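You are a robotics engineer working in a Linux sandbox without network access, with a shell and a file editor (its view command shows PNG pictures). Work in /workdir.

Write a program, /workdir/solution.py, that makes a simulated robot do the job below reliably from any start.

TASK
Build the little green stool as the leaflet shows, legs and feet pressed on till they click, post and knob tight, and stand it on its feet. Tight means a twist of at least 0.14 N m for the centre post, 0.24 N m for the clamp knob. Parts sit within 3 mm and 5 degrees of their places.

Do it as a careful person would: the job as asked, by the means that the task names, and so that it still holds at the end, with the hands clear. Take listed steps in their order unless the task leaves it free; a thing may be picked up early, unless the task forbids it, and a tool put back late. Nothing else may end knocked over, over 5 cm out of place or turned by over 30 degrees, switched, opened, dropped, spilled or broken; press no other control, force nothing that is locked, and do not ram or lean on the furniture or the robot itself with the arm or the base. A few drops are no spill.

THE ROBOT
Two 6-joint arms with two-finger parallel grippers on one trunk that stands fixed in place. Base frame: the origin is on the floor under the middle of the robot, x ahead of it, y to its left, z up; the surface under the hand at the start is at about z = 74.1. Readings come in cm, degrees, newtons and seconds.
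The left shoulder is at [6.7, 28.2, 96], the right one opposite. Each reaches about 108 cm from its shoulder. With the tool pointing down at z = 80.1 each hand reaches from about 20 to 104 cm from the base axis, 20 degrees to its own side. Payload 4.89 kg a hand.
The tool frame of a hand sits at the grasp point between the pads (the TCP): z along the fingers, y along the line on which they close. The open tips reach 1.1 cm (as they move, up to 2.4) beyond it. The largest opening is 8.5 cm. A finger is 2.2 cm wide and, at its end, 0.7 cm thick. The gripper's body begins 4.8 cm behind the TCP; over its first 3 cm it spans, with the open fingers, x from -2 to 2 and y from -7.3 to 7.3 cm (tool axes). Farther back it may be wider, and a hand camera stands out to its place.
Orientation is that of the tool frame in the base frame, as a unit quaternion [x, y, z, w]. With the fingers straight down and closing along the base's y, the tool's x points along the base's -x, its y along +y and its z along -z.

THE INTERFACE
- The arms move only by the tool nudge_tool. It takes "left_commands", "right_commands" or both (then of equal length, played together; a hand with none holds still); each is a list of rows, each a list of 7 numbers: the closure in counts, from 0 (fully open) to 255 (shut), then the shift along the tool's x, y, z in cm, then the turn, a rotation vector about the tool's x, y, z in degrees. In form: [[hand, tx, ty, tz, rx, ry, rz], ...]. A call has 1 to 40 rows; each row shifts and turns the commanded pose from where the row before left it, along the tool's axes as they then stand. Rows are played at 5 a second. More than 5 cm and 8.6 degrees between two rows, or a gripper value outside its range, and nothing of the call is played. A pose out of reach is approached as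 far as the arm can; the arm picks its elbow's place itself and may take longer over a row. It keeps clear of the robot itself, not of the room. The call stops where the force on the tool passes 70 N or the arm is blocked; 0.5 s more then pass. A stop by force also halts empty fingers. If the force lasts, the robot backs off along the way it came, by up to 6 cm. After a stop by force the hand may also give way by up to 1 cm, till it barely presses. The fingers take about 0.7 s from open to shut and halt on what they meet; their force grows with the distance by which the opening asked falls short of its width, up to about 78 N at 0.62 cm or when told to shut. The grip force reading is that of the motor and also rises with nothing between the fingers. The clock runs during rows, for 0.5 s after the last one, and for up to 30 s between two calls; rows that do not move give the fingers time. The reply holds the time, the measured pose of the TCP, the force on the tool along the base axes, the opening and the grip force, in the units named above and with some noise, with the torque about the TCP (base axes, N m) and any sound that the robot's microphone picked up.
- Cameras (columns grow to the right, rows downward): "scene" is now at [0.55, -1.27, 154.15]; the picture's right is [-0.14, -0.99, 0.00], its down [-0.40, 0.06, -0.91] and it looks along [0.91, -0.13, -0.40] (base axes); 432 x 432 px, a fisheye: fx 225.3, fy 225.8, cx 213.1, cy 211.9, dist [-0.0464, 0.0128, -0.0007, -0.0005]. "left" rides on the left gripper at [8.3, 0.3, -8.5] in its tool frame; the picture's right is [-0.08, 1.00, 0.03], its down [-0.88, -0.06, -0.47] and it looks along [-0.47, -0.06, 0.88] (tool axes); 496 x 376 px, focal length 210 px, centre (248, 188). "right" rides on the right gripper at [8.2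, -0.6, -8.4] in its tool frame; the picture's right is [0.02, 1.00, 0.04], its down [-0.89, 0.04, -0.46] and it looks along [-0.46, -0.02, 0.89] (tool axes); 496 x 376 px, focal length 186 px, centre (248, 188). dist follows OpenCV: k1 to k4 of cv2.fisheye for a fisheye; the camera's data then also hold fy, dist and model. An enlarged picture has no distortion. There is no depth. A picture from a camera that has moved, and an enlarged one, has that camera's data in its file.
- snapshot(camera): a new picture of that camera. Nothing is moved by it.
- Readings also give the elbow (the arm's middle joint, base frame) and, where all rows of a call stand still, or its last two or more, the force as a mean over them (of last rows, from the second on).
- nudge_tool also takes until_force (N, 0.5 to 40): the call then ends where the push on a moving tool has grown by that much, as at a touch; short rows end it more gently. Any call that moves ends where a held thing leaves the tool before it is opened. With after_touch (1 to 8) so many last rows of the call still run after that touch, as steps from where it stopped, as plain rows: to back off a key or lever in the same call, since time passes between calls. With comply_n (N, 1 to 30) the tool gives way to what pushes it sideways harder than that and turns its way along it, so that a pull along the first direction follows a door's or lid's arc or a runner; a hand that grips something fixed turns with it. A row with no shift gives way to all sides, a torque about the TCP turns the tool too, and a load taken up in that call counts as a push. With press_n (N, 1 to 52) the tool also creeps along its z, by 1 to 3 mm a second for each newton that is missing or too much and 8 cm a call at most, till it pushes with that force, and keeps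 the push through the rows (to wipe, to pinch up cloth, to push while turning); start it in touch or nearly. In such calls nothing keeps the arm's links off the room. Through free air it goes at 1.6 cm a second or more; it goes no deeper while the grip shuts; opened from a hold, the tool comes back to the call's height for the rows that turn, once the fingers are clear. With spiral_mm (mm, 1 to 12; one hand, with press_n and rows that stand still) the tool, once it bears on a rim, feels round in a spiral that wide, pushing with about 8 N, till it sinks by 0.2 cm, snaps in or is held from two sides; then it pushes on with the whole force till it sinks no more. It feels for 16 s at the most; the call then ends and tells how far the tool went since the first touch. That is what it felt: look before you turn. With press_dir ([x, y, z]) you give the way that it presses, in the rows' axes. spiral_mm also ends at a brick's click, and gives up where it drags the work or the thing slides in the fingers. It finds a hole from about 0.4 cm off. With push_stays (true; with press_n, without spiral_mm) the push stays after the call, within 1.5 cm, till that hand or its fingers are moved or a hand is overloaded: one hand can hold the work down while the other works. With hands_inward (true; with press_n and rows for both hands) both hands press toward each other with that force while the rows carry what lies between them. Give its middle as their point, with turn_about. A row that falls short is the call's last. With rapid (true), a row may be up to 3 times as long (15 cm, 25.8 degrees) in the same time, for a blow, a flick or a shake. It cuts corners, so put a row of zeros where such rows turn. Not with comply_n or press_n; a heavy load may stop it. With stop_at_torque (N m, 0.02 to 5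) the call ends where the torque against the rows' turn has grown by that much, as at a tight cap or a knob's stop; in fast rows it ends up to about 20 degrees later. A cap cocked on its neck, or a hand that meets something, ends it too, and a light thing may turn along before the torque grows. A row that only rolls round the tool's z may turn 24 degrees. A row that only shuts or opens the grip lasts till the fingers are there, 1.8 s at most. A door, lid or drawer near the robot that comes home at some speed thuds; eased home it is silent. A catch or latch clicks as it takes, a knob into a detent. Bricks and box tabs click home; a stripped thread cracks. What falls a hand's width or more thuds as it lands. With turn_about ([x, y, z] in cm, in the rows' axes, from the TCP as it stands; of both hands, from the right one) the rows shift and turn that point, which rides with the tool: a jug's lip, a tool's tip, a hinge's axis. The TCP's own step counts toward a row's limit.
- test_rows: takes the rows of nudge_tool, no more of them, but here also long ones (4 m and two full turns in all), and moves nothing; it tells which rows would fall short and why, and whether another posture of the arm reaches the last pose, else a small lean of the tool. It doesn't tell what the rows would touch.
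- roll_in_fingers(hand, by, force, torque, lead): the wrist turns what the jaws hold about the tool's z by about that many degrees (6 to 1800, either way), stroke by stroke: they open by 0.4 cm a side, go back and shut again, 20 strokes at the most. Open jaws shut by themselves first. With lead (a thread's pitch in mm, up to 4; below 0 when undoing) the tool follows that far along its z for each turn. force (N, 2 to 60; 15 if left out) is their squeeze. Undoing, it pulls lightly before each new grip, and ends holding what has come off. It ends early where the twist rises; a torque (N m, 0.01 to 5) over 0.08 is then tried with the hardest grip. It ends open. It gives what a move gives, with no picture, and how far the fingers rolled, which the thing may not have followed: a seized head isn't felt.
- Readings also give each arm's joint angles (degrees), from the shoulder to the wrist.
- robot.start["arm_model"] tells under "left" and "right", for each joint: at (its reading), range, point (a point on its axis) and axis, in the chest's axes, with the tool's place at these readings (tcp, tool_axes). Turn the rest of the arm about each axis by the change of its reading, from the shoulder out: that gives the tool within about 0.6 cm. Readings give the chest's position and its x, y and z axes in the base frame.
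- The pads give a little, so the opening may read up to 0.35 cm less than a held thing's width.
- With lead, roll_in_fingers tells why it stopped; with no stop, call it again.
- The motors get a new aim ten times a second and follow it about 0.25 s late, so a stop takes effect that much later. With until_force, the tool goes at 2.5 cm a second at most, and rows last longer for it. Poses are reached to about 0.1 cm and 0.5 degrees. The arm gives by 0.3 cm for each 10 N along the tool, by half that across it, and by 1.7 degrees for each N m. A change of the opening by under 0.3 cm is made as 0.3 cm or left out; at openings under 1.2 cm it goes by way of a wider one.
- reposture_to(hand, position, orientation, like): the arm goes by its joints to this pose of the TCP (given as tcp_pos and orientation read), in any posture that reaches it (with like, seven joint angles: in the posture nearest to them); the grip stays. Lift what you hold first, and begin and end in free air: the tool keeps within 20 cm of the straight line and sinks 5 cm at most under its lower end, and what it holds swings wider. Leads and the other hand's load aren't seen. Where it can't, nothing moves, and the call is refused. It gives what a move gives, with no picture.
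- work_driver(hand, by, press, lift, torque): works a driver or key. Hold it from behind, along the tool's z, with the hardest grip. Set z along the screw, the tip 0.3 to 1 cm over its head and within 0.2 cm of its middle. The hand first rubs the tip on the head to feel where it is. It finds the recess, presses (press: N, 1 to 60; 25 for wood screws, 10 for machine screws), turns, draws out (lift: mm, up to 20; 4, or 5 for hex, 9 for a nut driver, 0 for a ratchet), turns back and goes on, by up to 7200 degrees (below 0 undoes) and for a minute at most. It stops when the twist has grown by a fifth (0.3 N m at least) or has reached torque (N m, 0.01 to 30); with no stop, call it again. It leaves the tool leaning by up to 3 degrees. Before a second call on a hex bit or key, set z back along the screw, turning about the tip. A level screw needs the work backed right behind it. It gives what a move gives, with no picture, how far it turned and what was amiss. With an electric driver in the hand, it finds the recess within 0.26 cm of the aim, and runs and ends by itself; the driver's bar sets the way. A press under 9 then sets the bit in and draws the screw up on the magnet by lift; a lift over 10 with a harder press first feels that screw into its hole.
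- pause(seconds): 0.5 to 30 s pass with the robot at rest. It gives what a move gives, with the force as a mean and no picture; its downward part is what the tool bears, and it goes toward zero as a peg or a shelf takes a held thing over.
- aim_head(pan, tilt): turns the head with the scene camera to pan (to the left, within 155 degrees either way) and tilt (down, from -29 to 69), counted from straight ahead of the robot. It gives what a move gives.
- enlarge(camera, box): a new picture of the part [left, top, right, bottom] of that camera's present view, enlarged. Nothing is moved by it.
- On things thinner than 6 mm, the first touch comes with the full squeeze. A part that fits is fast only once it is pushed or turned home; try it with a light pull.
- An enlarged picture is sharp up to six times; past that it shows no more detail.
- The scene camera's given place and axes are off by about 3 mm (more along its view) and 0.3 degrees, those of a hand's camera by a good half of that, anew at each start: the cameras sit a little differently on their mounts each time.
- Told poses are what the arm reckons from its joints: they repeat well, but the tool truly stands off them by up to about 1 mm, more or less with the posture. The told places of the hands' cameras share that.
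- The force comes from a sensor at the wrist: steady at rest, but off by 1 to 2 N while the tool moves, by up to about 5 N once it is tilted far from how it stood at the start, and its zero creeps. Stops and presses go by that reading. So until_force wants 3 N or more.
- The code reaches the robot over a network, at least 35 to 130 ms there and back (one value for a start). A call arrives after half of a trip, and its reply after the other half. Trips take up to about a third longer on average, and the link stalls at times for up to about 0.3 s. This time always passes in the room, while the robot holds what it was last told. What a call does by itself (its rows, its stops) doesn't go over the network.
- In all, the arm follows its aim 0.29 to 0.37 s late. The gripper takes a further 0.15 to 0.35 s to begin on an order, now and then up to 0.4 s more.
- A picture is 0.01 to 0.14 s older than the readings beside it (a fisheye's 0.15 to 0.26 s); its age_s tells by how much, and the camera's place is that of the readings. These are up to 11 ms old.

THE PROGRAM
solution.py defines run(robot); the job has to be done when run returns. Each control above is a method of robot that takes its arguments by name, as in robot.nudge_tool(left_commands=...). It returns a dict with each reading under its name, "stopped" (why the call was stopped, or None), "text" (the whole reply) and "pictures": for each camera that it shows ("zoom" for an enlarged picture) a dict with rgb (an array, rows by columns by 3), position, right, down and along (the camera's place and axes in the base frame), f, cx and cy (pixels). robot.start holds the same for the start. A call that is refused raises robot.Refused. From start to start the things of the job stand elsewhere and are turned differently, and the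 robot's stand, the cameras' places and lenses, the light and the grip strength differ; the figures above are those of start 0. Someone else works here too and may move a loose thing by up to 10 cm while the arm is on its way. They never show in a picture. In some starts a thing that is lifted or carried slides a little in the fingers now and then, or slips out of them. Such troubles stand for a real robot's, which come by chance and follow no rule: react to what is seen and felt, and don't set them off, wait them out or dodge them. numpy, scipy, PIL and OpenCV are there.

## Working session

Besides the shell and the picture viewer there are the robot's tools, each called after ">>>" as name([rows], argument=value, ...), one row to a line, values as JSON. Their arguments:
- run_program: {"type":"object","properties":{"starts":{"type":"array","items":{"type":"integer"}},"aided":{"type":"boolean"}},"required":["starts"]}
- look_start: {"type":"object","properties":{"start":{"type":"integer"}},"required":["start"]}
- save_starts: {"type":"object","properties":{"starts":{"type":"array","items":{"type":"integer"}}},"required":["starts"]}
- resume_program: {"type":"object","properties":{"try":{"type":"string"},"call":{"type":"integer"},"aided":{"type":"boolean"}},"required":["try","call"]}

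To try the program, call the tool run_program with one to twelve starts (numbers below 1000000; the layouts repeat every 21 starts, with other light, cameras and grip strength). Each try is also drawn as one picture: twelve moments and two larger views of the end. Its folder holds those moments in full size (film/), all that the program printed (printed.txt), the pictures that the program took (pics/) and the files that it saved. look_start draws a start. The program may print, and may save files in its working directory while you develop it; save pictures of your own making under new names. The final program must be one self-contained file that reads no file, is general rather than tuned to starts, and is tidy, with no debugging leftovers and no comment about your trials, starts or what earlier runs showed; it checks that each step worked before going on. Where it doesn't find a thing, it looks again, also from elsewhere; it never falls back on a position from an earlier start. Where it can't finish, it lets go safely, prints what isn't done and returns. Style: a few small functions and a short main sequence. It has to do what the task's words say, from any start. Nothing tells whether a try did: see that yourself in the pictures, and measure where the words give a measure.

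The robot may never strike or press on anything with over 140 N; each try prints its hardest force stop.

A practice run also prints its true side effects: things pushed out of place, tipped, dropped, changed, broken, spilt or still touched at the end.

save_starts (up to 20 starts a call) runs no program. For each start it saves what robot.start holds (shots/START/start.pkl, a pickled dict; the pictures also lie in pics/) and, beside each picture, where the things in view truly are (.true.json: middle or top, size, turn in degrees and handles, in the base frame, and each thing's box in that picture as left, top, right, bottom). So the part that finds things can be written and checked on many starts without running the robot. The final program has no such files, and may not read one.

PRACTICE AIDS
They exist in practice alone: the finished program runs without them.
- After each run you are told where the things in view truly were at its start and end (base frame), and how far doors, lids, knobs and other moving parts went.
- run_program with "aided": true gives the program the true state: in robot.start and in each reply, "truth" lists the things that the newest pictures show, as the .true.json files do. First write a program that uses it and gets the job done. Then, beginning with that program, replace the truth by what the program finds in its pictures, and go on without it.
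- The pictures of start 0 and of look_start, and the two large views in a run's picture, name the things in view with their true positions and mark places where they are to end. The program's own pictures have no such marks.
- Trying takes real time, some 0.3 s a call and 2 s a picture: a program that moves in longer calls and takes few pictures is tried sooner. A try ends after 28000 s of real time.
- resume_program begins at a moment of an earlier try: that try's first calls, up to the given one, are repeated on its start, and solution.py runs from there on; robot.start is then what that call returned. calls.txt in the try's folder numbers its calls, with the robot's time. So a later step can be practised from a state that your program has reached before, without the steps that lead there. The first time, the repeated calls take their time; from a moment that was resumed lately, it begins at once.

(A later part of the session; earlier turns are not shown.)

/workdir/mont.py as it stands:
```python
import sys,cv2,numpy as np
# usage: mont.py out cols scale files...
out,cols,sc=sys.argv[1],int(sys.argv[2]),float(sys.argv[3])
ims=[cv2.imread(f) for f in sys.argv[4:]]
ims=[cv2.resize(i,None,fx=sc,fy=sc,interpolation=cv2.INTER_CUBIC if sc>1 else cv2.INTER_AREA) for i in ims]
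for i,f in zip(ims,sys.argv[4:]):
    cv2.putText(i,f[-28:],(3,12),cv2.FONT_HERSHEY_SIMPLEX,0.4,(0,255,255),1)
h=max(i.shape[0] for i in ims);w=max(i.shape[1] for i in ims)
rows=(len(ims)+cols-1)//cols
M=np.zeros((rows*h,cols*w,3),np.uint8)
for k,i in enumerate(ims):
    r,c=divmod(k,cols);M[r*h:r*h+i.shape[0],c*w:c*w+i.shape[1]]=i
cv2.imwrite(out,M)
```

>>> run_program(starts=[0,1,5,14], aided=true)

```text
start 0: the program ran to its end; ended at 936 s after 513 calls; force stops 0; side effects: ks foot1 is still touched; picture: runs/019_start0/film.png
truly, at the start (base frame, cm): stool seat middle [76.5, -11.5, 75.9], turned -103.0 degrees; cross brace middle [76.2, -54.3, 75.8], turned -158.0 degrees; centre post middle [67.9, 19.6, 76.1], turned 19.0 degrees; stool leg middle [75.0, 31.5, 75.9], turned -14.0 degrees; stool leg middle [75.8, 13.9, 82.1], turned -60.0 degrees; stool leg middle [87.5, 30.8, 75.6], turned 179.0 degrees; stool leg middle [93.7, 18.9, 75.6], turned 81.0 degrees; clamp knob middle [63.4, 10.4, 75.8], turned -104.0 degrees; rubber foot middle [66.3, -30.0, 76.0], turned -119.0 degrees; rubber foot middle [61.8, -45.0, 76.0], turned 179.0 degrees; rubber foot middle [69.6, -35.2, 76.0], turned -117.0 degrees; rubber foot middle [74.2, -35.9, 76.0], turned 69.0 degrees; stool brace insert middle [76.8, -40.9, 74.8], turned -106.0 degrees; stool leg insert middle [76.1, 18.7, 75.6], turned -99.0 degrees
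truly, at the end (base frame, cm): stool seat middle [72.9, -9.3, 75.9], turned -107.0 degrees; cross brace middle [72.8, -9.3, 83.3], turned -107.0 degrees; centre post middle [72.9, -9.3, 80.5], turned 71.0 degrees; stool leg middle [76.2, -19.2, 81.8], turned 3.0 degrees; stool leg middle [81.1, -2.9, 81.8], turned -16.0 degrees; stool leg middle [64.7, -15.7, 81.8], turned -47.0 degrees; stool leg middle [69.6, 0.5, 81.8], turned -159.0 degrees; clamp knob middle [72.9, -9.3, 84.8], turned -20.0 degrees; rubber foot middle [66.3, -30.0, 76.0], turned -119.0 degrees; rubber foot middle [48.2, -33.0, 118.1], turned -161.0 degrees; rubber foot middle [69.6, -35.2, 76.0], turned -117.0 degrees; rubber foot middle [74.2, -35.9, 76.0], turned 69.0 degrees
Mishap: the seat was not felt where it was seen.
Mishap: the right hand missed the foot.
Mishap: the right hand missed the foot.
Mishap: the right hand missed the foot.
Mishap: the right hand missed the foot.
Mishap: the right hand missed the foot.
Mishap: the right hand missed the foot.
Not done.

start 1: the program ran to its end; ended at 914 s after 488 calls; force stops 0; side effects: ks foot3 is still touched; picture: runs/019_start1/film.png
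truly, at the start (base frame, cm): stool seat middle [82.2, -6.9, 76.0], turned -79.0 degrees; cross brace middle [92.9, -42.0, 75.9], turned 1.0 degrees; centre post middle [81.3, 10.5, 76.2], turned -88.0 degrees; stool leg middle [71.1, 25.8, 76.5], turned -47.0 degrees; stool leg middle [71.1, 18.6, 76.5], turned -34.0 degrees; stool leg middle [91.9, 40.4, 75.7], turned 58.0 degrees; stool leg middle [99.0, 30.7, 75.7], turned -103.0 degrees; clamp knob middle [73.6, -46.5, 75.9], turned -45.0 degrees; rubber foot middle [75.5, 15.7, 76.1], turned 19.0 degrees; rubber foot middle [70.0, -35.3, 76.0], turned 121.0 degrees; rubber foot middle [95.7, -25.0, 75.3], turned -21.0 degrees; rubber foot middle [65.1, -46.3, 75.8], turned 46.0 degrees; stool brace insert middle [79.6, -37.1, 74.8], turned -86.0 degrees
truly, at the end (base frame, cm): stool seat middle [75.1, -8.3, 76.0], turned -95.0 degrees; cross brace middle [75.1, -8.3, 83.4], turned 85.0 degrees; centre post middle [75.1, -8.3, 80.6], turned 97.0 degrees; stool leg middle [81.8, -0.4, 81.9], turned 140.0 degrees; stool leg middle [80.2, -17.2, 81.9], turned 35.0 degrees; stool leg middle [68.4, -16.1, 81.9], turned 112.0 degrees; stool leg middle [70.0, 0.7, 81.9], turned 112.0 degrees; clamp knob middle [75.1, -8.3, 84.9], turned -88.0 degrees; rubber foot middle [75.5, 15.7, 76.1], turned 19.0 degrees; rubber foot middle [48.0, -33.2, 118.2], turned 70.0 degrees
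Mishap: the leg is no longer where it was seen.
Mishap: the right hand missed the foot.
Mishap: the right hand missed the foot.
Mishap: the right hand missed the foot.
Mishap: the right hand missed the foot.
Mishap: the right hand missed the foot.
Mishap: the right hand missed the foot.
Not done.

start 5: the program ran to its end; ended at 297 s after 166 calls; force stops 0; side effects: none; picture: runs/019_start5/film.png
truly, at the start (base frame, cm): stool seat middle [83.2, 1.4, 75.5], turned 103.0 degrees; cross brace middle [85.8, -33.6, 75.6], turned 112.0 degrees; centre post middle [72.8, 31.9, 75.8], turned 16.0 degrees; stool leg middle [67.9, 27.2, 76.0], turned 96.0 degrees; stool leg middle [76.7, 51.9, 75.3], turned 95.0 degrees; stool leg middle [102.7, 32.9, 75.3], turned 24.0 degrees; stool leg middle [93.6, 44.6, 75.3], turned -134.0 degrees; clamp knob middle [71.0, -28.0, 75.5], turned -139.0 degrees; rubber foot middle [70.0, -20.6, 75.6], turned -100.0 degrees; rubber foot middle [71.5, -40.4, 75.6], turned 17.0 degrees; rubber foot middle [73.0, 17.9, 75.6], turned -169.0 degrees; rubber foot middle [73.1, -33.4, 75.6], turned 121.0 degrees; stool leg insert middle [78.9, 28.0, 75.3], turned -78.0 degrees; stool brace insert middle [80.2, -30.1, 74.5], turned -78.0 degrees
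truly, at the end (base frame, cm): stool seat middle [73.1, -0.8, 75.5], turned 100.0 degrees; cross brace middle [85.8, -33.6, 75.6], turned 112.0 degrees; centre post middle [66.4, -2.6, 75.5], turned -169.0 degrees; stool leg middle [68.4, 27.1, 76.0], turned -161.0 degrees; stool leg middle [76.7, 51.9, 75.3], turned 95.0 degrees; stool leg middle [102.7, 32.9, 75.3], turned 24.0 degrees; stool leg middle [93.6, 44.6, 75.3], turned -134.0 degrees; clamp knob middle [71.0, -28.0, 75.5], turned -139.0 degrees; rubber foot middle [70.0, -20.6, 75.6], turned -100.0 degrees; rubber foot middle [71.5, -40.4, 75.6], turned 17.0 degrees; rubber foot middle [73.7, 17.9, 75.6], turned -169.0 degrees; rubber foot middle [73.1, -33.4, 75.6], turned 121.0 degrees
Mishap: the right hand did not get to its place.
Mishap: there is no way to take a post.
Mishap: there is no way to take a post.
Mishap: there is no way to take a post.
Mishap: there is no way to take a post.
Mishap: there is no way to take a post.
Not done.

start 14: the program ran to its end; ended at 349 s after 190 calls; force stops 0; side effects: ks seat hangs over the edge; ks post was turned back after it was tightened; picture: runs/019_start14/film.png
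truly, at the start (base frame, cm): stool seat middle [87.5, 9.3, 76.2], turned -126.0 degrees; cross brace middle [86.7, -23.4, 76.2], turned 94.0 degrees; centre post middle [64.1, 44.4, 76.4], turned 180.0 degrees; stool leg middle [75.0, 28.1, 76.2], turned -144.0 degrees; stool leg middle [83.0, 51.4, 82.1], turned -48.0 degrees; stool leg middle [97.9, 42.0, 75.9], turned -43.0 degrees; stool leg middle [91.7, 54.2, 75.9], turned 117.0 degrees; clamp knob middle [74.5, -8.7, 76.1], turned 56.0 degrees; rubber foot middle [74.3, -28.5, 76.3], turned 5.0 degrees; rubber foot middle [73.8, -20.7, 76.3], turned -113.0 degrees; rubber foot middle [72.9, -14.4, 76.3], turned -162.0 degrees; rubber foot middle [67.3, 30.3, 76.2], turned 93.0 degrees; stool leg insert middle [77.7, 40.5, 75.9], turned -81.0 degrees; stool brace insert middle [83.4, -19.1, 75.1], turned -94.0 degrees
truly, at the end (base frame, cm): stool seat middle [66.8, -8.3, 77.7], turned -165.0 degrees; cross brace middle [86.7, -23.4, 76.2], turned 94.0 degrees; centre post middle [65.4, -8.4, 82.1], turned -84.0 degrees; stool leg middle [75.0, 28.1, 76.2], turned -144.0 degrees; stool leg middle [83.0, 51.4, 82.1], turned -48.0 degrees; stool leg middle [97.9, 42.0, 75.9], turned -43.0 degrees; stool leg middle [91.7, 54.2, 75.9], turned 117.0 degrees; rubber foot middle [74.3, -28.5, 76.3], turned 5.0 degrees; rubber foot middle [73.8, -20.7, 76.3], turned -113.0 degrees; rubber foot middle [67.3, 30.3, 76.2], turned 93.0 degrees; desk fan vanes middle [45.3, -75.3, 121.9], turned to 0.0 degrees (shut 0.0, open 180.0); desk fan speed dial middle [45.0, -72.5, 100.1], turned to 0.0 degrees (shut 0.0, open 120.0)
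truly, parts that move: desk fan vanes turns from 0 (shut) to 180 (open) degrees: 0 at the start, 0 to 0 on the way, 0 at the end; desk fan speed dial turns from 0 (shut) to 120 (open) degrees: 0 at the start, 0 to 0 on the way, 0 at the end
Mishap: the seat is no longer where it was seen.
Mishap: the post is no longer where it was seen.
Mishap: the post is no longer where it was seen.
Mishap: the post is no longer where it was seen.
Mishap: the post is no longer where it was seen.
Mishap: the post is no longer where it was seen.
Not done.
```

```bash
cd /workdir && grep -v '^  #' runs/019_start0/log.txt | grep -v '^     ' | cut -c1-170 | head -110
```

```text
SURVEY table 74.17 scale 1.015 
PRINT Mishap: the seat was not felt where it was seen.
== recover real 71
SURVEY table 74.17 scale 1.015 
SURVEY table 74.28 scale 1.013 
SURVEY table 74.16 scale 1.014 
== pick seat real 165
GRASP right seat [ 75.38 -20.33  78.92] [ 0.  0. -1.] w5.8 held [-7.46  7.46  4.75]
SEEN seat [ 83.33 -13.27  76.01] ax[0. 0. 1.] q0.81 ERR[0.03 0.03 0.11] tilt0/0 yaw-0.2 q2 0.87
GRASP right seat [ 75.43 -20.27  78.91] [ 0.  0. -1.] w5.8 held [-7.46  7.46  4.75]
== set_down real 187
== mount post real 202
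== pick post real 202
GRASP left post [67.15 22.16 77.54] [ 0.   -0.01 -1.  ] w4.3 held [2.13 0.   1.23]
SEEN post [67.59 20.69 76.29] ax[ 0.33 -0.94 -0.04] q0.87 ERR[0.   0.18 0.16] tilt92/90 q2 0.89
GRASP left post [67.13 21.98 77.58] [-0.01  0.03 -1.  ] w4.3 held [ 2.13 -0.    1.24]
LOAD post [67.56 20.76 80.31] ax[ 0.33 -0.94 -0.04] q0.79 ERR[-0.02  0.26  0.17] tilt92/90 held [2.16 0.01 1.23] [-1. -0. -0.]
== hand_over real 222
LOAD post [75.97  0.11 94.1 ] ax[-0.   -0.67  0.74] q0.25 ERR[ 0.07  0.26 -0.39] tilt42/43 held [2.32 0.01 1.65] [-1.   -0.   -0.05]
LOAD post [75.88 -0.07 94.34] ax[ 0.   -0.68  0.74] q0.48 ERR[-0.02  0.07 -0.05] tilt43/43 held [0.16 0.02 6.38] [-0.01 -0.   -1.  ]
== line_up real 249
LOAD post [72.1  -9.1  82.35] ax[0. 0. 1.] q0.63 ERR[ 0.1   0.   -0.09] tilt0/1 held [0.2  0.01 6.38] [-0.01 -0.   -1.  ]
SEAT seat [72.05 -9.14 76.01] ax[0. 0. 1.] q0.76 ERR[ 0.05 -0.04  0.11] tilt0/0 yaw0.4
HOME [71.9  -9.1  82.47]
== mount leg real 352
== pick leg real 352
GRASP left leg [75.81 13.97 86.69] [-0.01 -0.   -1.  ] w4.8 held [-0.    0.   12.23]
SEEN leg [75.77 13.96 81.94] ax[ 0.01 -0.01  1.  ] q0.57 ERR[-0.03  0.06 -0.16] tilt1/0 q2 0.57
GRASP left leg [75.81 13.93 86.87] [-0.01  0.01 -1.  ] w4.8 held [-0.    0.   12.23]
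LOAD leg [75.71 14.02 86.06] ax[ 0.01 -0.01  1.  ] q0.77 ERR[-0.09  0.02  0.06] tilt1/0 held [ 0.03 -0.   12.13] [ 0.  0. -1.]
== line_up real 376
LOAD leg [79.54 -1.59 86.64] ax[0.01 0.01 1.  ] q0.61 ERR[-0.06  0.01 -0.06] tilt0/1 held [-0.07  0.03 12.22] [-0.01  0.   -1.  ]
SEAT seat [72.19 -9.03 76.  ] ax[0. 0. 1.] q0.71 ERR[-0.11 -0.03  0.1 ] tilt0/0 yaw0.0
HOME [80.22 -2.4  86.83]
== mount leg real 404
== pick leg real 404
GRASP left leg [76.51 34.34 76.85] [-0.02 -0.04 -1.  ] w4.8 held [4.38 0.   1.01]
SEEN leg [75.06 31.67 76.07] ax[-0.48 -0.87  0.04] q0.86 ERR[0.06 0.17 0.17] tilt88/87 q2 0.89
GRASP left leg [76.49 34.25 76.97] [-0.02 -0.03 -1.  ] w4.8 held [4.38 0.   1.01]
LOAD leg [75.11 31.63 79.98] ax[-0.49 -0.87  0.04] q0.79 ERR[0.11 0.13 0.08] tilt88/87 held [4.34 0.05 1.06] [-1. -0.  0.]
== hand_over real 424
LOAD leg [76.02  0.26 97.04] ax[-0.   -0.71  0.71] q0.65 ERR[ 0.02  0.16 -0.06] tilt45/45 held [4.35 0.05 1.09] [-1. -0. -0.]
LOAD leg [76.    0.13 97.09] ax[ 0.   -0.71  0.71] q0.51 ERR[ 0.1   0.03 -0.01] tilt45/45 held [ 0.14  0.03 12.14] [-0.01 -0.   -1.  ]
== line_up real 448
LOAD leg [ 75.76 -18.88  86.58] ax[ 0. -0.  1.] q0.61 ERR[ 0.06  0.02 -0.02] tilt0/0 held [ 0.19  0.01 12.15] [-0.01 -0.   -1.  ]
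SEAT seat [72.31 -8.98 75.99] ax[0. 0. 1.] q0.72 ERR[-0.09  0.02  0.09] tilt0/0 yaw-0.3
HOME [ 75.92 -18.95  86.75]
== mount leg real 483
== pick leg real 483
GRASP left leg [90.45 30.94 76.77] [-0.01  0.   -1.  ] w4.8 held [-4.38  0.    1.01]
SEEN leg [87.39 30.92 75.77] ax[-1.    0.01 -0.01] q0.91 ERR[-0.11  0.12  0.17] tilt90/90 q2 0.94
GRASP left leg [90.3  30.89 76.8 ] [ 0.01 -0.   -1.  ] w4.8 held [-4.38  0.    1.01]
LOAD leg [87.48 30.9  79.82] ax[-1.    0.01  0.02] q0.92 ERR[-0.02  0.1   0.22] tilt89/90 held [-4.44  0.01  1.15] [ 1.    0.   -0.03]
== hand_over real 505
LOAD leg [76.07  0.14 96.95] ax[ 0.   -0.72  0.7 ] q0.63 ERR[-0.03  0.04  0.15] tilt46/46 held [-4.41  0.02  1.13] [ 1.    0.   -0.01]
LOAD leg [76.12  0.25 96.89] ax[ 0.02 -0.72  0.7 ] q0.59 ERR[ 0.02 -0.05 -0.01] tilt46/46 held [ 0.15  0.06 12.21] [-0.02 -0.   -1.  ]
== line_up real 528
LOAD leg [ 64.34 -15.58  86.74] ax[-0.   -0.01  1.  ] q0.51 ERR[0.14 0.12 0.04] tilt0/1 held [ 0.5   0.03 12.16] [-0.03 -0.   -1.  ]
SEAT seat [72.45 -9.11 75.98] ax[0. 0. 1.] q0.68 ERR[ 0.05 -0.01  0.08] tilt0/0 yaw-0.3
HOME [ 64.23 -15.86  86.76]
== mount leg real 565
== pick leg real 565
GRASP left leg [93.08 16.17 77.34] [ 0.13 -0.04 -0.99] w4.8 held [4.38 0.   1.43]
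SEEN leg [93.67 18.77 75.84] ax[ 0.17  0.99 -0.02] q0.91 ERR[-0.03 -0.13  0.24] tilt91/90 q2 0.92
GRASP left leg [93.   15.95 77.31] [ 0.13 -0.04 -0.99] w4.8 held [4.38 0.   1.43]
LOAD leg [93.64 18.71 79.79] ax[ 0.16  0.99 -0.  ] q0.88 ERR[-0.06 -0.19  0.19] tilt90/90 held [4.46 0.02 1.56] [-1.   -0.   -0.02]
== hand_over real 586
LOAD leg [75.99  0.05 97.01] ax[-0.   -0.7   0.71] q0.60 ERR[ 0.09  0.15 -0.09] tilt44/44 held [4.4  0.04 1.78] [-1.   -0.   -0.02]
LOAD leg [75.96  0.02 97.12] ax[ 0.01 -0.7   0.71] q0.63 ERR[0.06 0.02 0.02] tilt44/44 held [ 0.17  0.04 12.08] [-0.01 -0.   -1.  ]
== line_up real 609
LOAD leg [68.84  0.89 86.42] ax[-0.01  0.02  1.  ] q0.47 ERR[-0.06  0.09 -0.18] tilt1/1 held [ 0.28  0.02 12.25] [-0.04 -0.   -1.  ]
SEAT seat [72.52 -9.14 75.98] ax[0. 0. 1.] q0.64 ERR[ 0.02 -0.04  0.08] tilt0/0 yaw-0.1
HOME [68.96  0.55 86.83]
== mount brace real 644
== pick brace real 644
GRASP right brace [ 76.15 -54.53  78.06] [ 0.01  0.1  -0.99] w5.7 held [ 0.   -0.    2.47]
SEEN brace [ 76.19 -54.29  75.91] ax[-0.02 -0.09  1.  ] q0.84 ERR[-0.01  0.01  0.11] tilt6/5 yaw0.1 q2 0.89
GRASP right brace [ 76.15 -54.47  77.79] [ 0.02  0.09 -1.  ] w5.7 held [0.   0.   2.47]
LOAD brace [ 76.27 -54.37  80.02] ax[-0.03 -0.09  1.  ] q0.65 ERR[-0.03  0.03  0.22] tilt6/6 yaw0.1 held [-0.01  0.01  2.3 ] [ 0.01  0.01 -1.  ]
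== line_up real 662
LOAD brace [72.71 -9.14 91.36] ax[ 0.01 -0.01  1.  ] q0.63 ERR[ 0.11 -0.04  0.36] tilt1/0 yaw-0.5 held [-0.01 -0.11  2.25] [ 0.02 -0.01 -1.  ]
SEAT seat [72.33 -9.33 75.97] ax[0. 0. 1.] q0.62 ERR[-0.27  0.07  0.07] tilt0/0 yaw-0.2
HOME [72.22 -9.27 85.09]
== mount knob real 711
== pick knob real 711
GRASP left knob [63.38 10.48 77.65] [ 0.    0.01 -1.  ] w5.2 held [ 0.   -0.    2.68]
SEEN knob [63.26 10.48 76.01] ax[-0.03  0.01  1.  ] q0.95 ERR[-0.14  0.08  0.21] tilt2/0 q2 0.95
GRASP left knob [63.2  10.5  77.78] [ 0.03 -0.01 -1.  ] w5.2 held [-0.    0.    2.68]
LOAD knob [63.36 10.52 79.85] ax[-0.03  0.01  1.  ] q0.89 ERR[-0.04  0.02  0.05] tilt2/0 held [-0.09  0.03  2.88] [-0. -0. -1.]
== line_up real 731
LOAD knob [72.32 -9.39 87.57] ax[ 0. -0.  1.] q0.92 ERR[ 0.02 -0.09  0.07] tilt0/2 held [-0.07  0.04  2.87] [ 0. -0. -1.]
SEAT seat [72.3  -9.21 75.95] ax[0. 0. 1.] q0.61 ERR[ 0.   -0.01  0.05] tilt0/0 yaw0.2
HOME [72.39 -9.23 86.91]
== mount foot real 1221
== pick foot real 1221
GRASP right foot [ 61.62 -45.06  77.67] [ 0.05 -0.05 -1.  ] w5.2 held [-0.    0.    2.63]
SEEN foot [ 61.68 -45.05  76.27] ax[-0.03  0.01  1.  ] q0.98 ERR[-0.12 -0.05  0.27] tilt2/0 q2 0.98
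GRASP right foot [ 61.64 -45.04  77.78] [ 0.03 -0.01 -1.  ] w5.2 held [-0.    0.    2.63]
PRINT Mishap: the right hand missed the foot.
== recover real 1241
SURVEY table 74.16 scale 1.014 
== mount foot real 1259
== pick foot real 1259
GRASP right foot [ 61.61 -45.09  77.66] [ 0.05 -0.05 -1.  ] w5.2 held [-0.    0.    2.63]
SEEN foot [ 61.7  -45.05  76.18] ax[-0.01  0.    1.  ] q0.97 ERR[-0.1   0.05  0.18] tilt1/0 q2 0.99
GRASP right foot [ 61.68 -45.04  77.69] [ 0.01 -0.   -1.  ] w5.2 held [0.   0.   2.63]
PRINT Mishap: the right hand missed the foot.
== recover real 1277
SURVEY table 74.16 scale 1.014 
== mount foot real 1294
```

```bash
cd /workdir && c(){ sed -e "s/'turn_about': \[[^]]*\],\? \?//" -e 's/  */ /g' | cut -c1-190; }; L=runs/019_start0/log.txt; grep -B4 -m1 'not felt' $L | c; grep -B3 -m1 'missed the foot' $L | c; echo; sed -n '/HOME \[71.9 /,/mount leg/p' $L | c; echo;  sed -n '/HOME \[80.22/,/mount leg/p' $L | c; sed -n '/HOME \[72.22/,/mount knob/p' $L | c; grep -B9 -m1 'mount foot' $L | c
```

```text
 foot [ 74.2 -36. 76.29] ax[ 0.07 -0.05 1. ] q0.71 ERR[ 0. -0.1 0.29] tilt5/0
 #30 t49 L13 [47.96, 32.9, 120.08] F[0.2, -0.1, 0.1] Mz0.0 op8.53/0 q7=-6
 #31 t53 R13 [68.49, -18.59, 82.55] F[-0.3, -0.2, 0.0] Mz0.01 op2.96/0 q7=9
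 #32 t57 {'until_force': 5} R19 [68.49, -18.39, 78.95] F[-0.2, 0.0, 0.6] Mz-0.02 op2.96/0 q7=9
PRINT Mishap: the seat was not felt where it was seen.
 #415 t777 R2 [61.53, -45.01, 81.49] F[-0.9, -0.2, 1.2] Mz0.0 op5.16/0 q7=-17
 #416 t780 {'until_force': 5} R10 [61.6, -45.04, 77.77] F[-0.7, -0.4, 0.8] Mz0.01 op5.16/0 q7=-17
 #417 t782 R1 [61.59, -45.03, 77.84] F[-1.2, -0.1, 2.6] Mz0.01 op2.09/78 q7=-17
PRINT Mishap: the right hand missed the foot.

HOME [71.9 -9.1 82.47]
 #125 t222 {'until_force': 5} R10 [71.96, -9.11, 82.62] F[-1.3, -0.1, 0.9] Mz-0.01 op2.55/78 q7=-154 stopped in row 10 (right hand): the force on the tool changed by as much as was asked
 #126 t231 {'press_n': 10, 'stop_at_torque': 0.14} R39 [72.06, -9.27, 82.5] F[0.2, -0.6, 10.1] Mz0.01 op2.55/78 q7=158
 #127 t232 R4 [71.98, -9.26, 82.5] F[1.0, -0.3, 3.1] Mz-0.02 op2.55/78 q7=158
 #128 t234 R4 [71.95, -9.27, 82.83] F[-0.5, 0.0, -3.4] Mz-0.01 op2.55/78 q7=158
 #129 t235 R4 [71.96, -9.26, 82.5] F[0.0, 0.0, 2.0] Mz0.01 op2.55/78 q7=158
 #130 t237 R4 [71.96, -9.26, 82.5] F[-0.1, 0.2, 0.4] Mz0.0 op2.55/78 q7=158
 #131 t238 R1 [71.96, -9.26, 82.5] F[-0.4, 0.1, 0.2] Mz0.0 op4.12/0 q7=158
 #132 t242 R17 [72.11, -9.13, 82.79] F[-0.5, 0.0, -0.1] Mz-0.01 op4.12/0 q7=-160
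 #133 t244 R2 [72.11, -9.13, 82.79] F[-0.6, 0.1, 0.1] Mz-0.01 op4.12/0 q7=-160
 #134 t245 R1 [72.11, -9.13, 82.81] F[-0.4, 0.5, 0.7] Mz0.0 op2.61/78 q7=-160
 #135 t254 {'press_n': 10, 'stop_at_torque': 0.14} R39 [72.16, -9.04, 82.7] F[0.8, 2.3, 9.3] Mz0.01 op2.61/77 q7=152
 #136 t255 R4 [72.1, -9.11, 82.72] F[0.3, 1.3, 2.4] Mz-0.01 op2.61/78 q7=152
 #137 t256 R1 [72.09, -9.13, 82.55] F[-0.9, 0.2, 0.1] Mz0.01 op4.21/0 q7=152
 #138 t260 R17 [72.08, -9.11, 82.8] F[-0.9, 0.2, -0.4] Mz0.0 op4.21/0 q7=-160
 #139 t262 R2 [72.08, -9.11, 82.8] F[-0.9, 0.0, -0.5] Mz0.0 op4.21/0 q7=-160
 #140 t264 R1 [72.08, -9.11, 82.81] F[-0.4, 0.2, -0.2] Mz0.0 op2.55/78 q7=-160
 #141 t272 {'press_n': 10, 'stop_at_torque': 0.14} R40 [72.19, -9.06, 82.71] F[-0.7, -0.1, 1.1] Mz-0.11 op2.55/78 q7=110 stopped in row 35 (right hand): the torque grew by the amount asked
 #142 t274 {'press_n': 10, } R7 [72.2, -9.05, 82.7] F[-2.7, -1.1, 8.4] Mz0.11 op2.55/78 q7=112
 #143 t276 {'press_n': 18, } R7 [72.25, -9.03, 82.72] F[-3.9, -1.6, 16.7] Mz0.35 op2.55/77 q7=113
 #144 t277 R4 [72.26, -9.02, 82.72] F[-0.8, -0.2, 2.7] Mz0.17 op2.55/77 q7=114
 #145 t279 R1 [72.26, -9.01, 82.56] F[-0.7, 0.2, -0.1] Mz-0.01 op4.12/0 q7=114
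 #146 t280 R4 [72.26, -9.01, 82.57] F[-1.1, 0.0, -0.1] Mz-0.02 op4.12/0 q7=114
 #147 t282 R4 [72.21, -9.03, 87.6] F[-0.8, -0.1, -1.1] Mz-0.03 op4.12/0 q7=114
== mount leg real 352

HOME [80.22 -2.4 86.83]
 #168 t312 {'until_force': 5} L17 [80.27, -2.41, 86.8] F[0.1, -0.2, 1.3] Mz0.02 op2.35/77 q7=67 stopped in row 17 (left hand): the force on the tool changed by as much as was asked
 #169 t314 {'press_n': 30} L8 [80.28, -2.41, 86.67] F[-3.4, 2.2, 30.0] Mz0.01 op2.35/77 q7=67 heard: snap
 #170 t316 L4 [80.29, -2.42, 86.67] F[1.2, 0.3, 7.5] Mz0.0 op2.35/78 q7=67
 #171 t318 L1 [80.29, -2.42, 86.67] F[0.1, -0.5, 0.2] Mz0.02 op4.0/0 q7=67
 #172 t319 L4 [80.29, -2.42, 86.67] F[0.1, -0.7, 0.2] Mz0.02 op4.0/0 q7=67
 #173 t321 L4 [80.24, -2.37, 91.32] F[-0.1, -0.3, -0.6] Mz0.0 op4.0/0 q7=67
== mount leg real 404
HOME [72.22 -9.27 85.09]
 #311 t538 {'until_force': 5} R29 [72.29, -9.17, 85.45] F[-0.8, 0.4, 0.1] Mz-0.01 op3.83/72 q7=-59 stopped in row 29 (right hand): the force on the tool changed by as much as was asked
 #312 t539 R4 [72.29, -9.17, 85.43] F[-0.8, 0.1, 0.2] Mz0.0 op3.83/73 q7=-59
 #313 t541 R1 [72.28, -9.16, 85.43] F[-0.8, 0.0, 0.2] Mz-0.02 op5.45/0 q7=-59
 #314 t543 R10 [72.36, -9.32, 87.87] F[-0.6, 0.0, 0.2] Mz0.01 op5.45/0 q7=-5
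 #315 t546 {'until_force': 15} R9 [72.38, -9.3, 85.86] F[-2.7, -0.2, 10.9] Mz0.02 op5.48/3 q7=-4
 #316 t547 R4 [72.34, -9.32, 85.89] F[-0.8, -0.4, 3.1] Mz-0.01 op5.45/1 q7=-4
 #317 t549 R4 [72.34, -9.32, 85.9] F[-0.7, 0.2, 1.0] Mz0.0 op5.45/0 q7=-4
 #318 t550 R4 [72.33, -9.34, 90.91] F[-1.0, 0.1, -0.2] Mz0.0 op5.45/0 q7=-4
== mount knob real 711
 #399 t750 L1 [72.84, -9.36, 86.6] F[0.3, 0.9, 0.0] Mz-0.06 op3.39/75 q7=160
 #400 t751 {'press_n': 10, 'stop_at_torque': 0.24} L39 [72.85, -9.38, 86.6] F[0.2, 0.0, 1.2] Mz-0.2 op3.39/75 q7=158 stopped in row 2 (left hand): the torque grew by the amount asked
 #401 t753 {'press_n': 10, } L7 [72.9, -9.41, 86.63] F[-1.4, 0.6, 10.0] Mz0.38 op3.39/75 q7=157
 #402 t755 {'press_n': 18, } L7 [72.98, -9.45, 86.64] F[-1.4, -0.8, 18.9] Mz0.35 op3.39/75 q7=156
 #403 t757 {'press_n': 30, } L7 [72.98, -9.45, 86.63] F[-3.3, 0.8, 30.0] Mz0.63 op3.39/75 q7=154
 #404 t759 L4 [72.91, -9.36, 86.62] F[1.4, 0.3, 6.0] Mz0.21 op3.39/75 q7=153
 #405 t761 L1 [72.91, -9.33, 86.62] F[0.1, -0.2, 0.3] Mz0.02 op4.96/0 q7=153
 #406 t762 L4 [72.9, -9.34, 86.62] F[-0.4, -0.2, 0.0] Mz0.02 op4.96/0 q7=153
 #407 t764 L4 [72.85, -9.36, 91.19] F[0.1, -0.1, -0.2] Mz0.0 op4.96/0 q7=152
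== mount foot real 1221
```

```bash
cd /workdir && c(){ sed -e "s/'turn_about': \[[^]]*\],\? \?//" -e 's/  */ /g' | cut -c1-220; }; L=runs/019_start5/log.txt; grep -B22 -m1 'did not get' $L | grep -v enlarge| c; echo; L=runs/019_start14/log.txt; grep -v '^  #' $L | grep -v '^     ' | head -32 | c;
```

```text
 #66 t118 L5 [72.08, 30.69, 81.91] F[-0.7, 0.2, -1.3] Mz0.0 op2.52/73 q7=83
LOAD post [72.04 30.88 79.88] ax[ 0.04 1. -0.08] q0.74 ERR[-0.12 -0.18 0.3 ] tilt95/90 held [3.02 0.05 2.11] [-1. -0. -0.04]
== hand_over real 153
 #69 t122 L17 [75.92, 1.95, 84.5] F[-0.7, -0.4, -0.2] Mz0.1 op2.52/72 q7=-79
 #70 t125 R13 [75.94, -8.13, 92.1] F[-0.2, 1.8, -0.9] Mz0.03 op4.41/0 q7=4
LOAD post [75.98 0.05 83.17] ax[-0. -0.63 0.78] q0.53 ERR[0.08 0.06 0. ] tilt39/39 held [2.96 0.06 2.69] [-0.99 -0. -0.12]
 #74 t127 R3 [75.96, -5.39, 89.95] F[-0.2, 0.5, -1.4] Mz0.04 op4.41/0 q7=9
 #75 t130 {'until_force': 8} R12 [76.01, -1.98, 85.6] F[-0.1, 1.4, -1.2] Mz0.03 op4.41/0 q7=12
 #76 t132 R1 [76.01, -1.96, 85.63] F[0.0, 1.9, -0.3] Mz0.12 op2.52/72 q7=12
 #77 t134 L1 [75.94, 1.91, 84.46] F[-0.3, -0.5, -0.4] Mz0.06 op4.16/0 q7=-79
 #78 t135 L5 [75.95, 6.12, 88.81] F[-0.1, -0.2, -0.7] Mz0.01 op4.16/0 q7=-84
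LOAD post [75.98 0.04 83.11] ax[-0.01 -0.63 0.78] q0.51 ERR[0.07 0.06 0.05] tilt39/39 held [0.02 0.02 6.65] [ 0.01 -0. -1. ]
== line_up real 178
 #81 t139 L16 [47.9, 32.99, 119.89] F[-0.3, -0.3, -0.7] Mz-0.01 op4.16/0 q7=-6
 #82 t141 R18 [76.03, -1.93, 86.7] F[0.2, 1.8, -1.8] Mz0.06 op0.0/59 q7=-97 stopped in row 7 (right hand): the held thing left the tool
PRINT Mishap: the right hand did not get to its place.

SURVEY table 74.73 scale 0.971 
SURVEY table 74.55 scale 0.973 
== pick seat real 89
GRASP left seat [77.98 6.13 79.18] [ 0. 0. -1.] w5.8 held [-7.16 7.16 4.62]
SEEN seat [87.68 9.26 76.31] ax[0. 0. 1.] q0.83 ERR[ 0.18 -0.04 0.11] tilt0/0 yaw-0.4 q2 0.85
GRASP left seat [78.07 6.07 79.16] [ 0. 0. -1.] w5.8 held [-7.16 7.16 4.62]
== set_down real 111
== mount post real 126
== pick post real 126
GRASP left post [64.45 46.97 77.69] [-0. -0.01 -1. ] w4.3 held [ 2.04 -0. 1.24]
SEEN post [64.23 45.52 76.55] ax[-0.03 -1. -0.03] q0.83 ERR[0.11 0.2 0.12] tilt92/90 q2 0.90
GRASP left post [64.27 46.85 77.83] [ 0. 0.03 -1. ] w4.3 held [2.04 0. 1.23]
LOAD post [64.22 45.62 80.7 ] ax[-0.03 -1. -0.06] q0.85 ERR[-0.01 0.3 0.24] tilt93/90 held [2.23 0.01 1.05] [-1. -0. 0.02]
== hand_over real 143
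LOAD post [75.91 0.42 94.04] ax[ 0. -0.7 0.72] q0.19 ERR[ 0.02 0.38 -0.4 ] tilt44/43 held [2.23 0.01 1.05] [-1. -0. 0.02]
LOAD post [75.97 0.27 94.59] ax[ 0.03 -0.72 0.7 ] q0.45 ERR[0.1 0. 0.04] tilt46/44 held [0.1 0. 6.28] [-0.03 0. -1. ]
== line_up real 169
LOAD post [72.16 7.98 82.43] ax[ 0.01 -0. 1. ] q0.59 ERR[-0.03 -0.02 -0.15] tilt0/2 held [ 0.15 -0.01 6.38] [-0.02 0. -1. ]
SEAT seat [72.03 7.83 76.31] ax[ 0. -0. 1.] q0.76 ERR[ 0.03 -0.07 0.11] tilt0/0 yaw0.2
HOME [72.03 7.82 82.76]
== line_up real 213
LOAD post [72.04 7.88 82.47] ax[-0.02 0. 1. ] q0.63 ERR[ 0.02 -0.01 -0.11] tilt1/0 held [ 0.24 -0.03 6.38] [-0.03 0. -1. ]
PRINT Mishap: the seat is no longer where it was seen.
== recover real 222
== set_down real 224
SURVEY table 74.55 scale 0.973 
== mount post real 253
== pick post real 253
SURVEY table 74.55 scale 0.973 
GRASP right post [77.92 -8.16 79.14] [ 0. -0.01 -1. ] w4.3 held [2.72 0. 1.24]
PRINT Mishap: the post is no longer where it was seen.
== recover real 286
```

```bash
cd /workdir && cat > c.sh <<'E'
sed -e "s/'turn_about': \[[^]]*\],\? \?//" -e 's/  */ /g' -e 's/(right hand)//;s/(left hand)//' -e 's/the force on the tool changed by as much as was asked/touch/' -e 's/the torque grew by the amount asked/torque/' -e "s/'//g" | grep -v 'enlarge\|snapshot' | cut -c1-${1:-200}
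E
L=runs/019_start14/log.txt; grep -A9 -m1 HOME $L | sh c.sh; python mont.py /tmp/m.png 2 1 $(ls runs/019_start5/v*load.jpg | head -3) $(ls runs/019_start0/v*load.jpg | sed -n '2p;4p;6p;18p;20p;22p') $(ls runs/019_start0/v*seat.jpg | tail -1)
```

```text
HOME [72.03 7.82 82.76]
 #87 t151 {until_force: 5} R10 [72.05, 7.8, 82.87] F[-0.2, 1.3, 1.4] Mz0.03 op2.47/31 q7=-153 stopped in row 10 : touch
 #88 t160 {press_n: 10, stop_at_torque: 0.14} R39 [72.07, 7.78, 82.76] F[-2.3, 0.3, 9.9] Mz0.04 op2.47/31 q7=160
 #89 t161 R4 [72.07, 7.78, 82.77] F[-0.4, 1.2, 3.0] Mz0.05 op2.47/30 q7=160
 #90 t163 R4 [72.07, 7.78, 83.07] F[-0.5, 0.7, 0.0] Mz0.0 op2.47/30 q7=160
 #91 t165 R4 [72.05, 7.78, 82.75] F[-0.5, 1.2, 2.1] Mz0.01 op2.47/31 q7=160
 #92 t166 R4 [72.05, 7.78, 82.75] F[-0.1, 0.9, 2.3] Mz0.01 op2.47/31 q7=160
 #93 t167 R2 [72.06, 7.78, 84.16] F[-0.3, 0.6, -0.4] Mz0.01 op2.47/30 q7=160
== line_up real 213
 #94 t172 R18 [71.97, 7.87, 85.45] F[0.2, 0.9, -0.1] Mz0.01 op2.47/31 q7=-152
```

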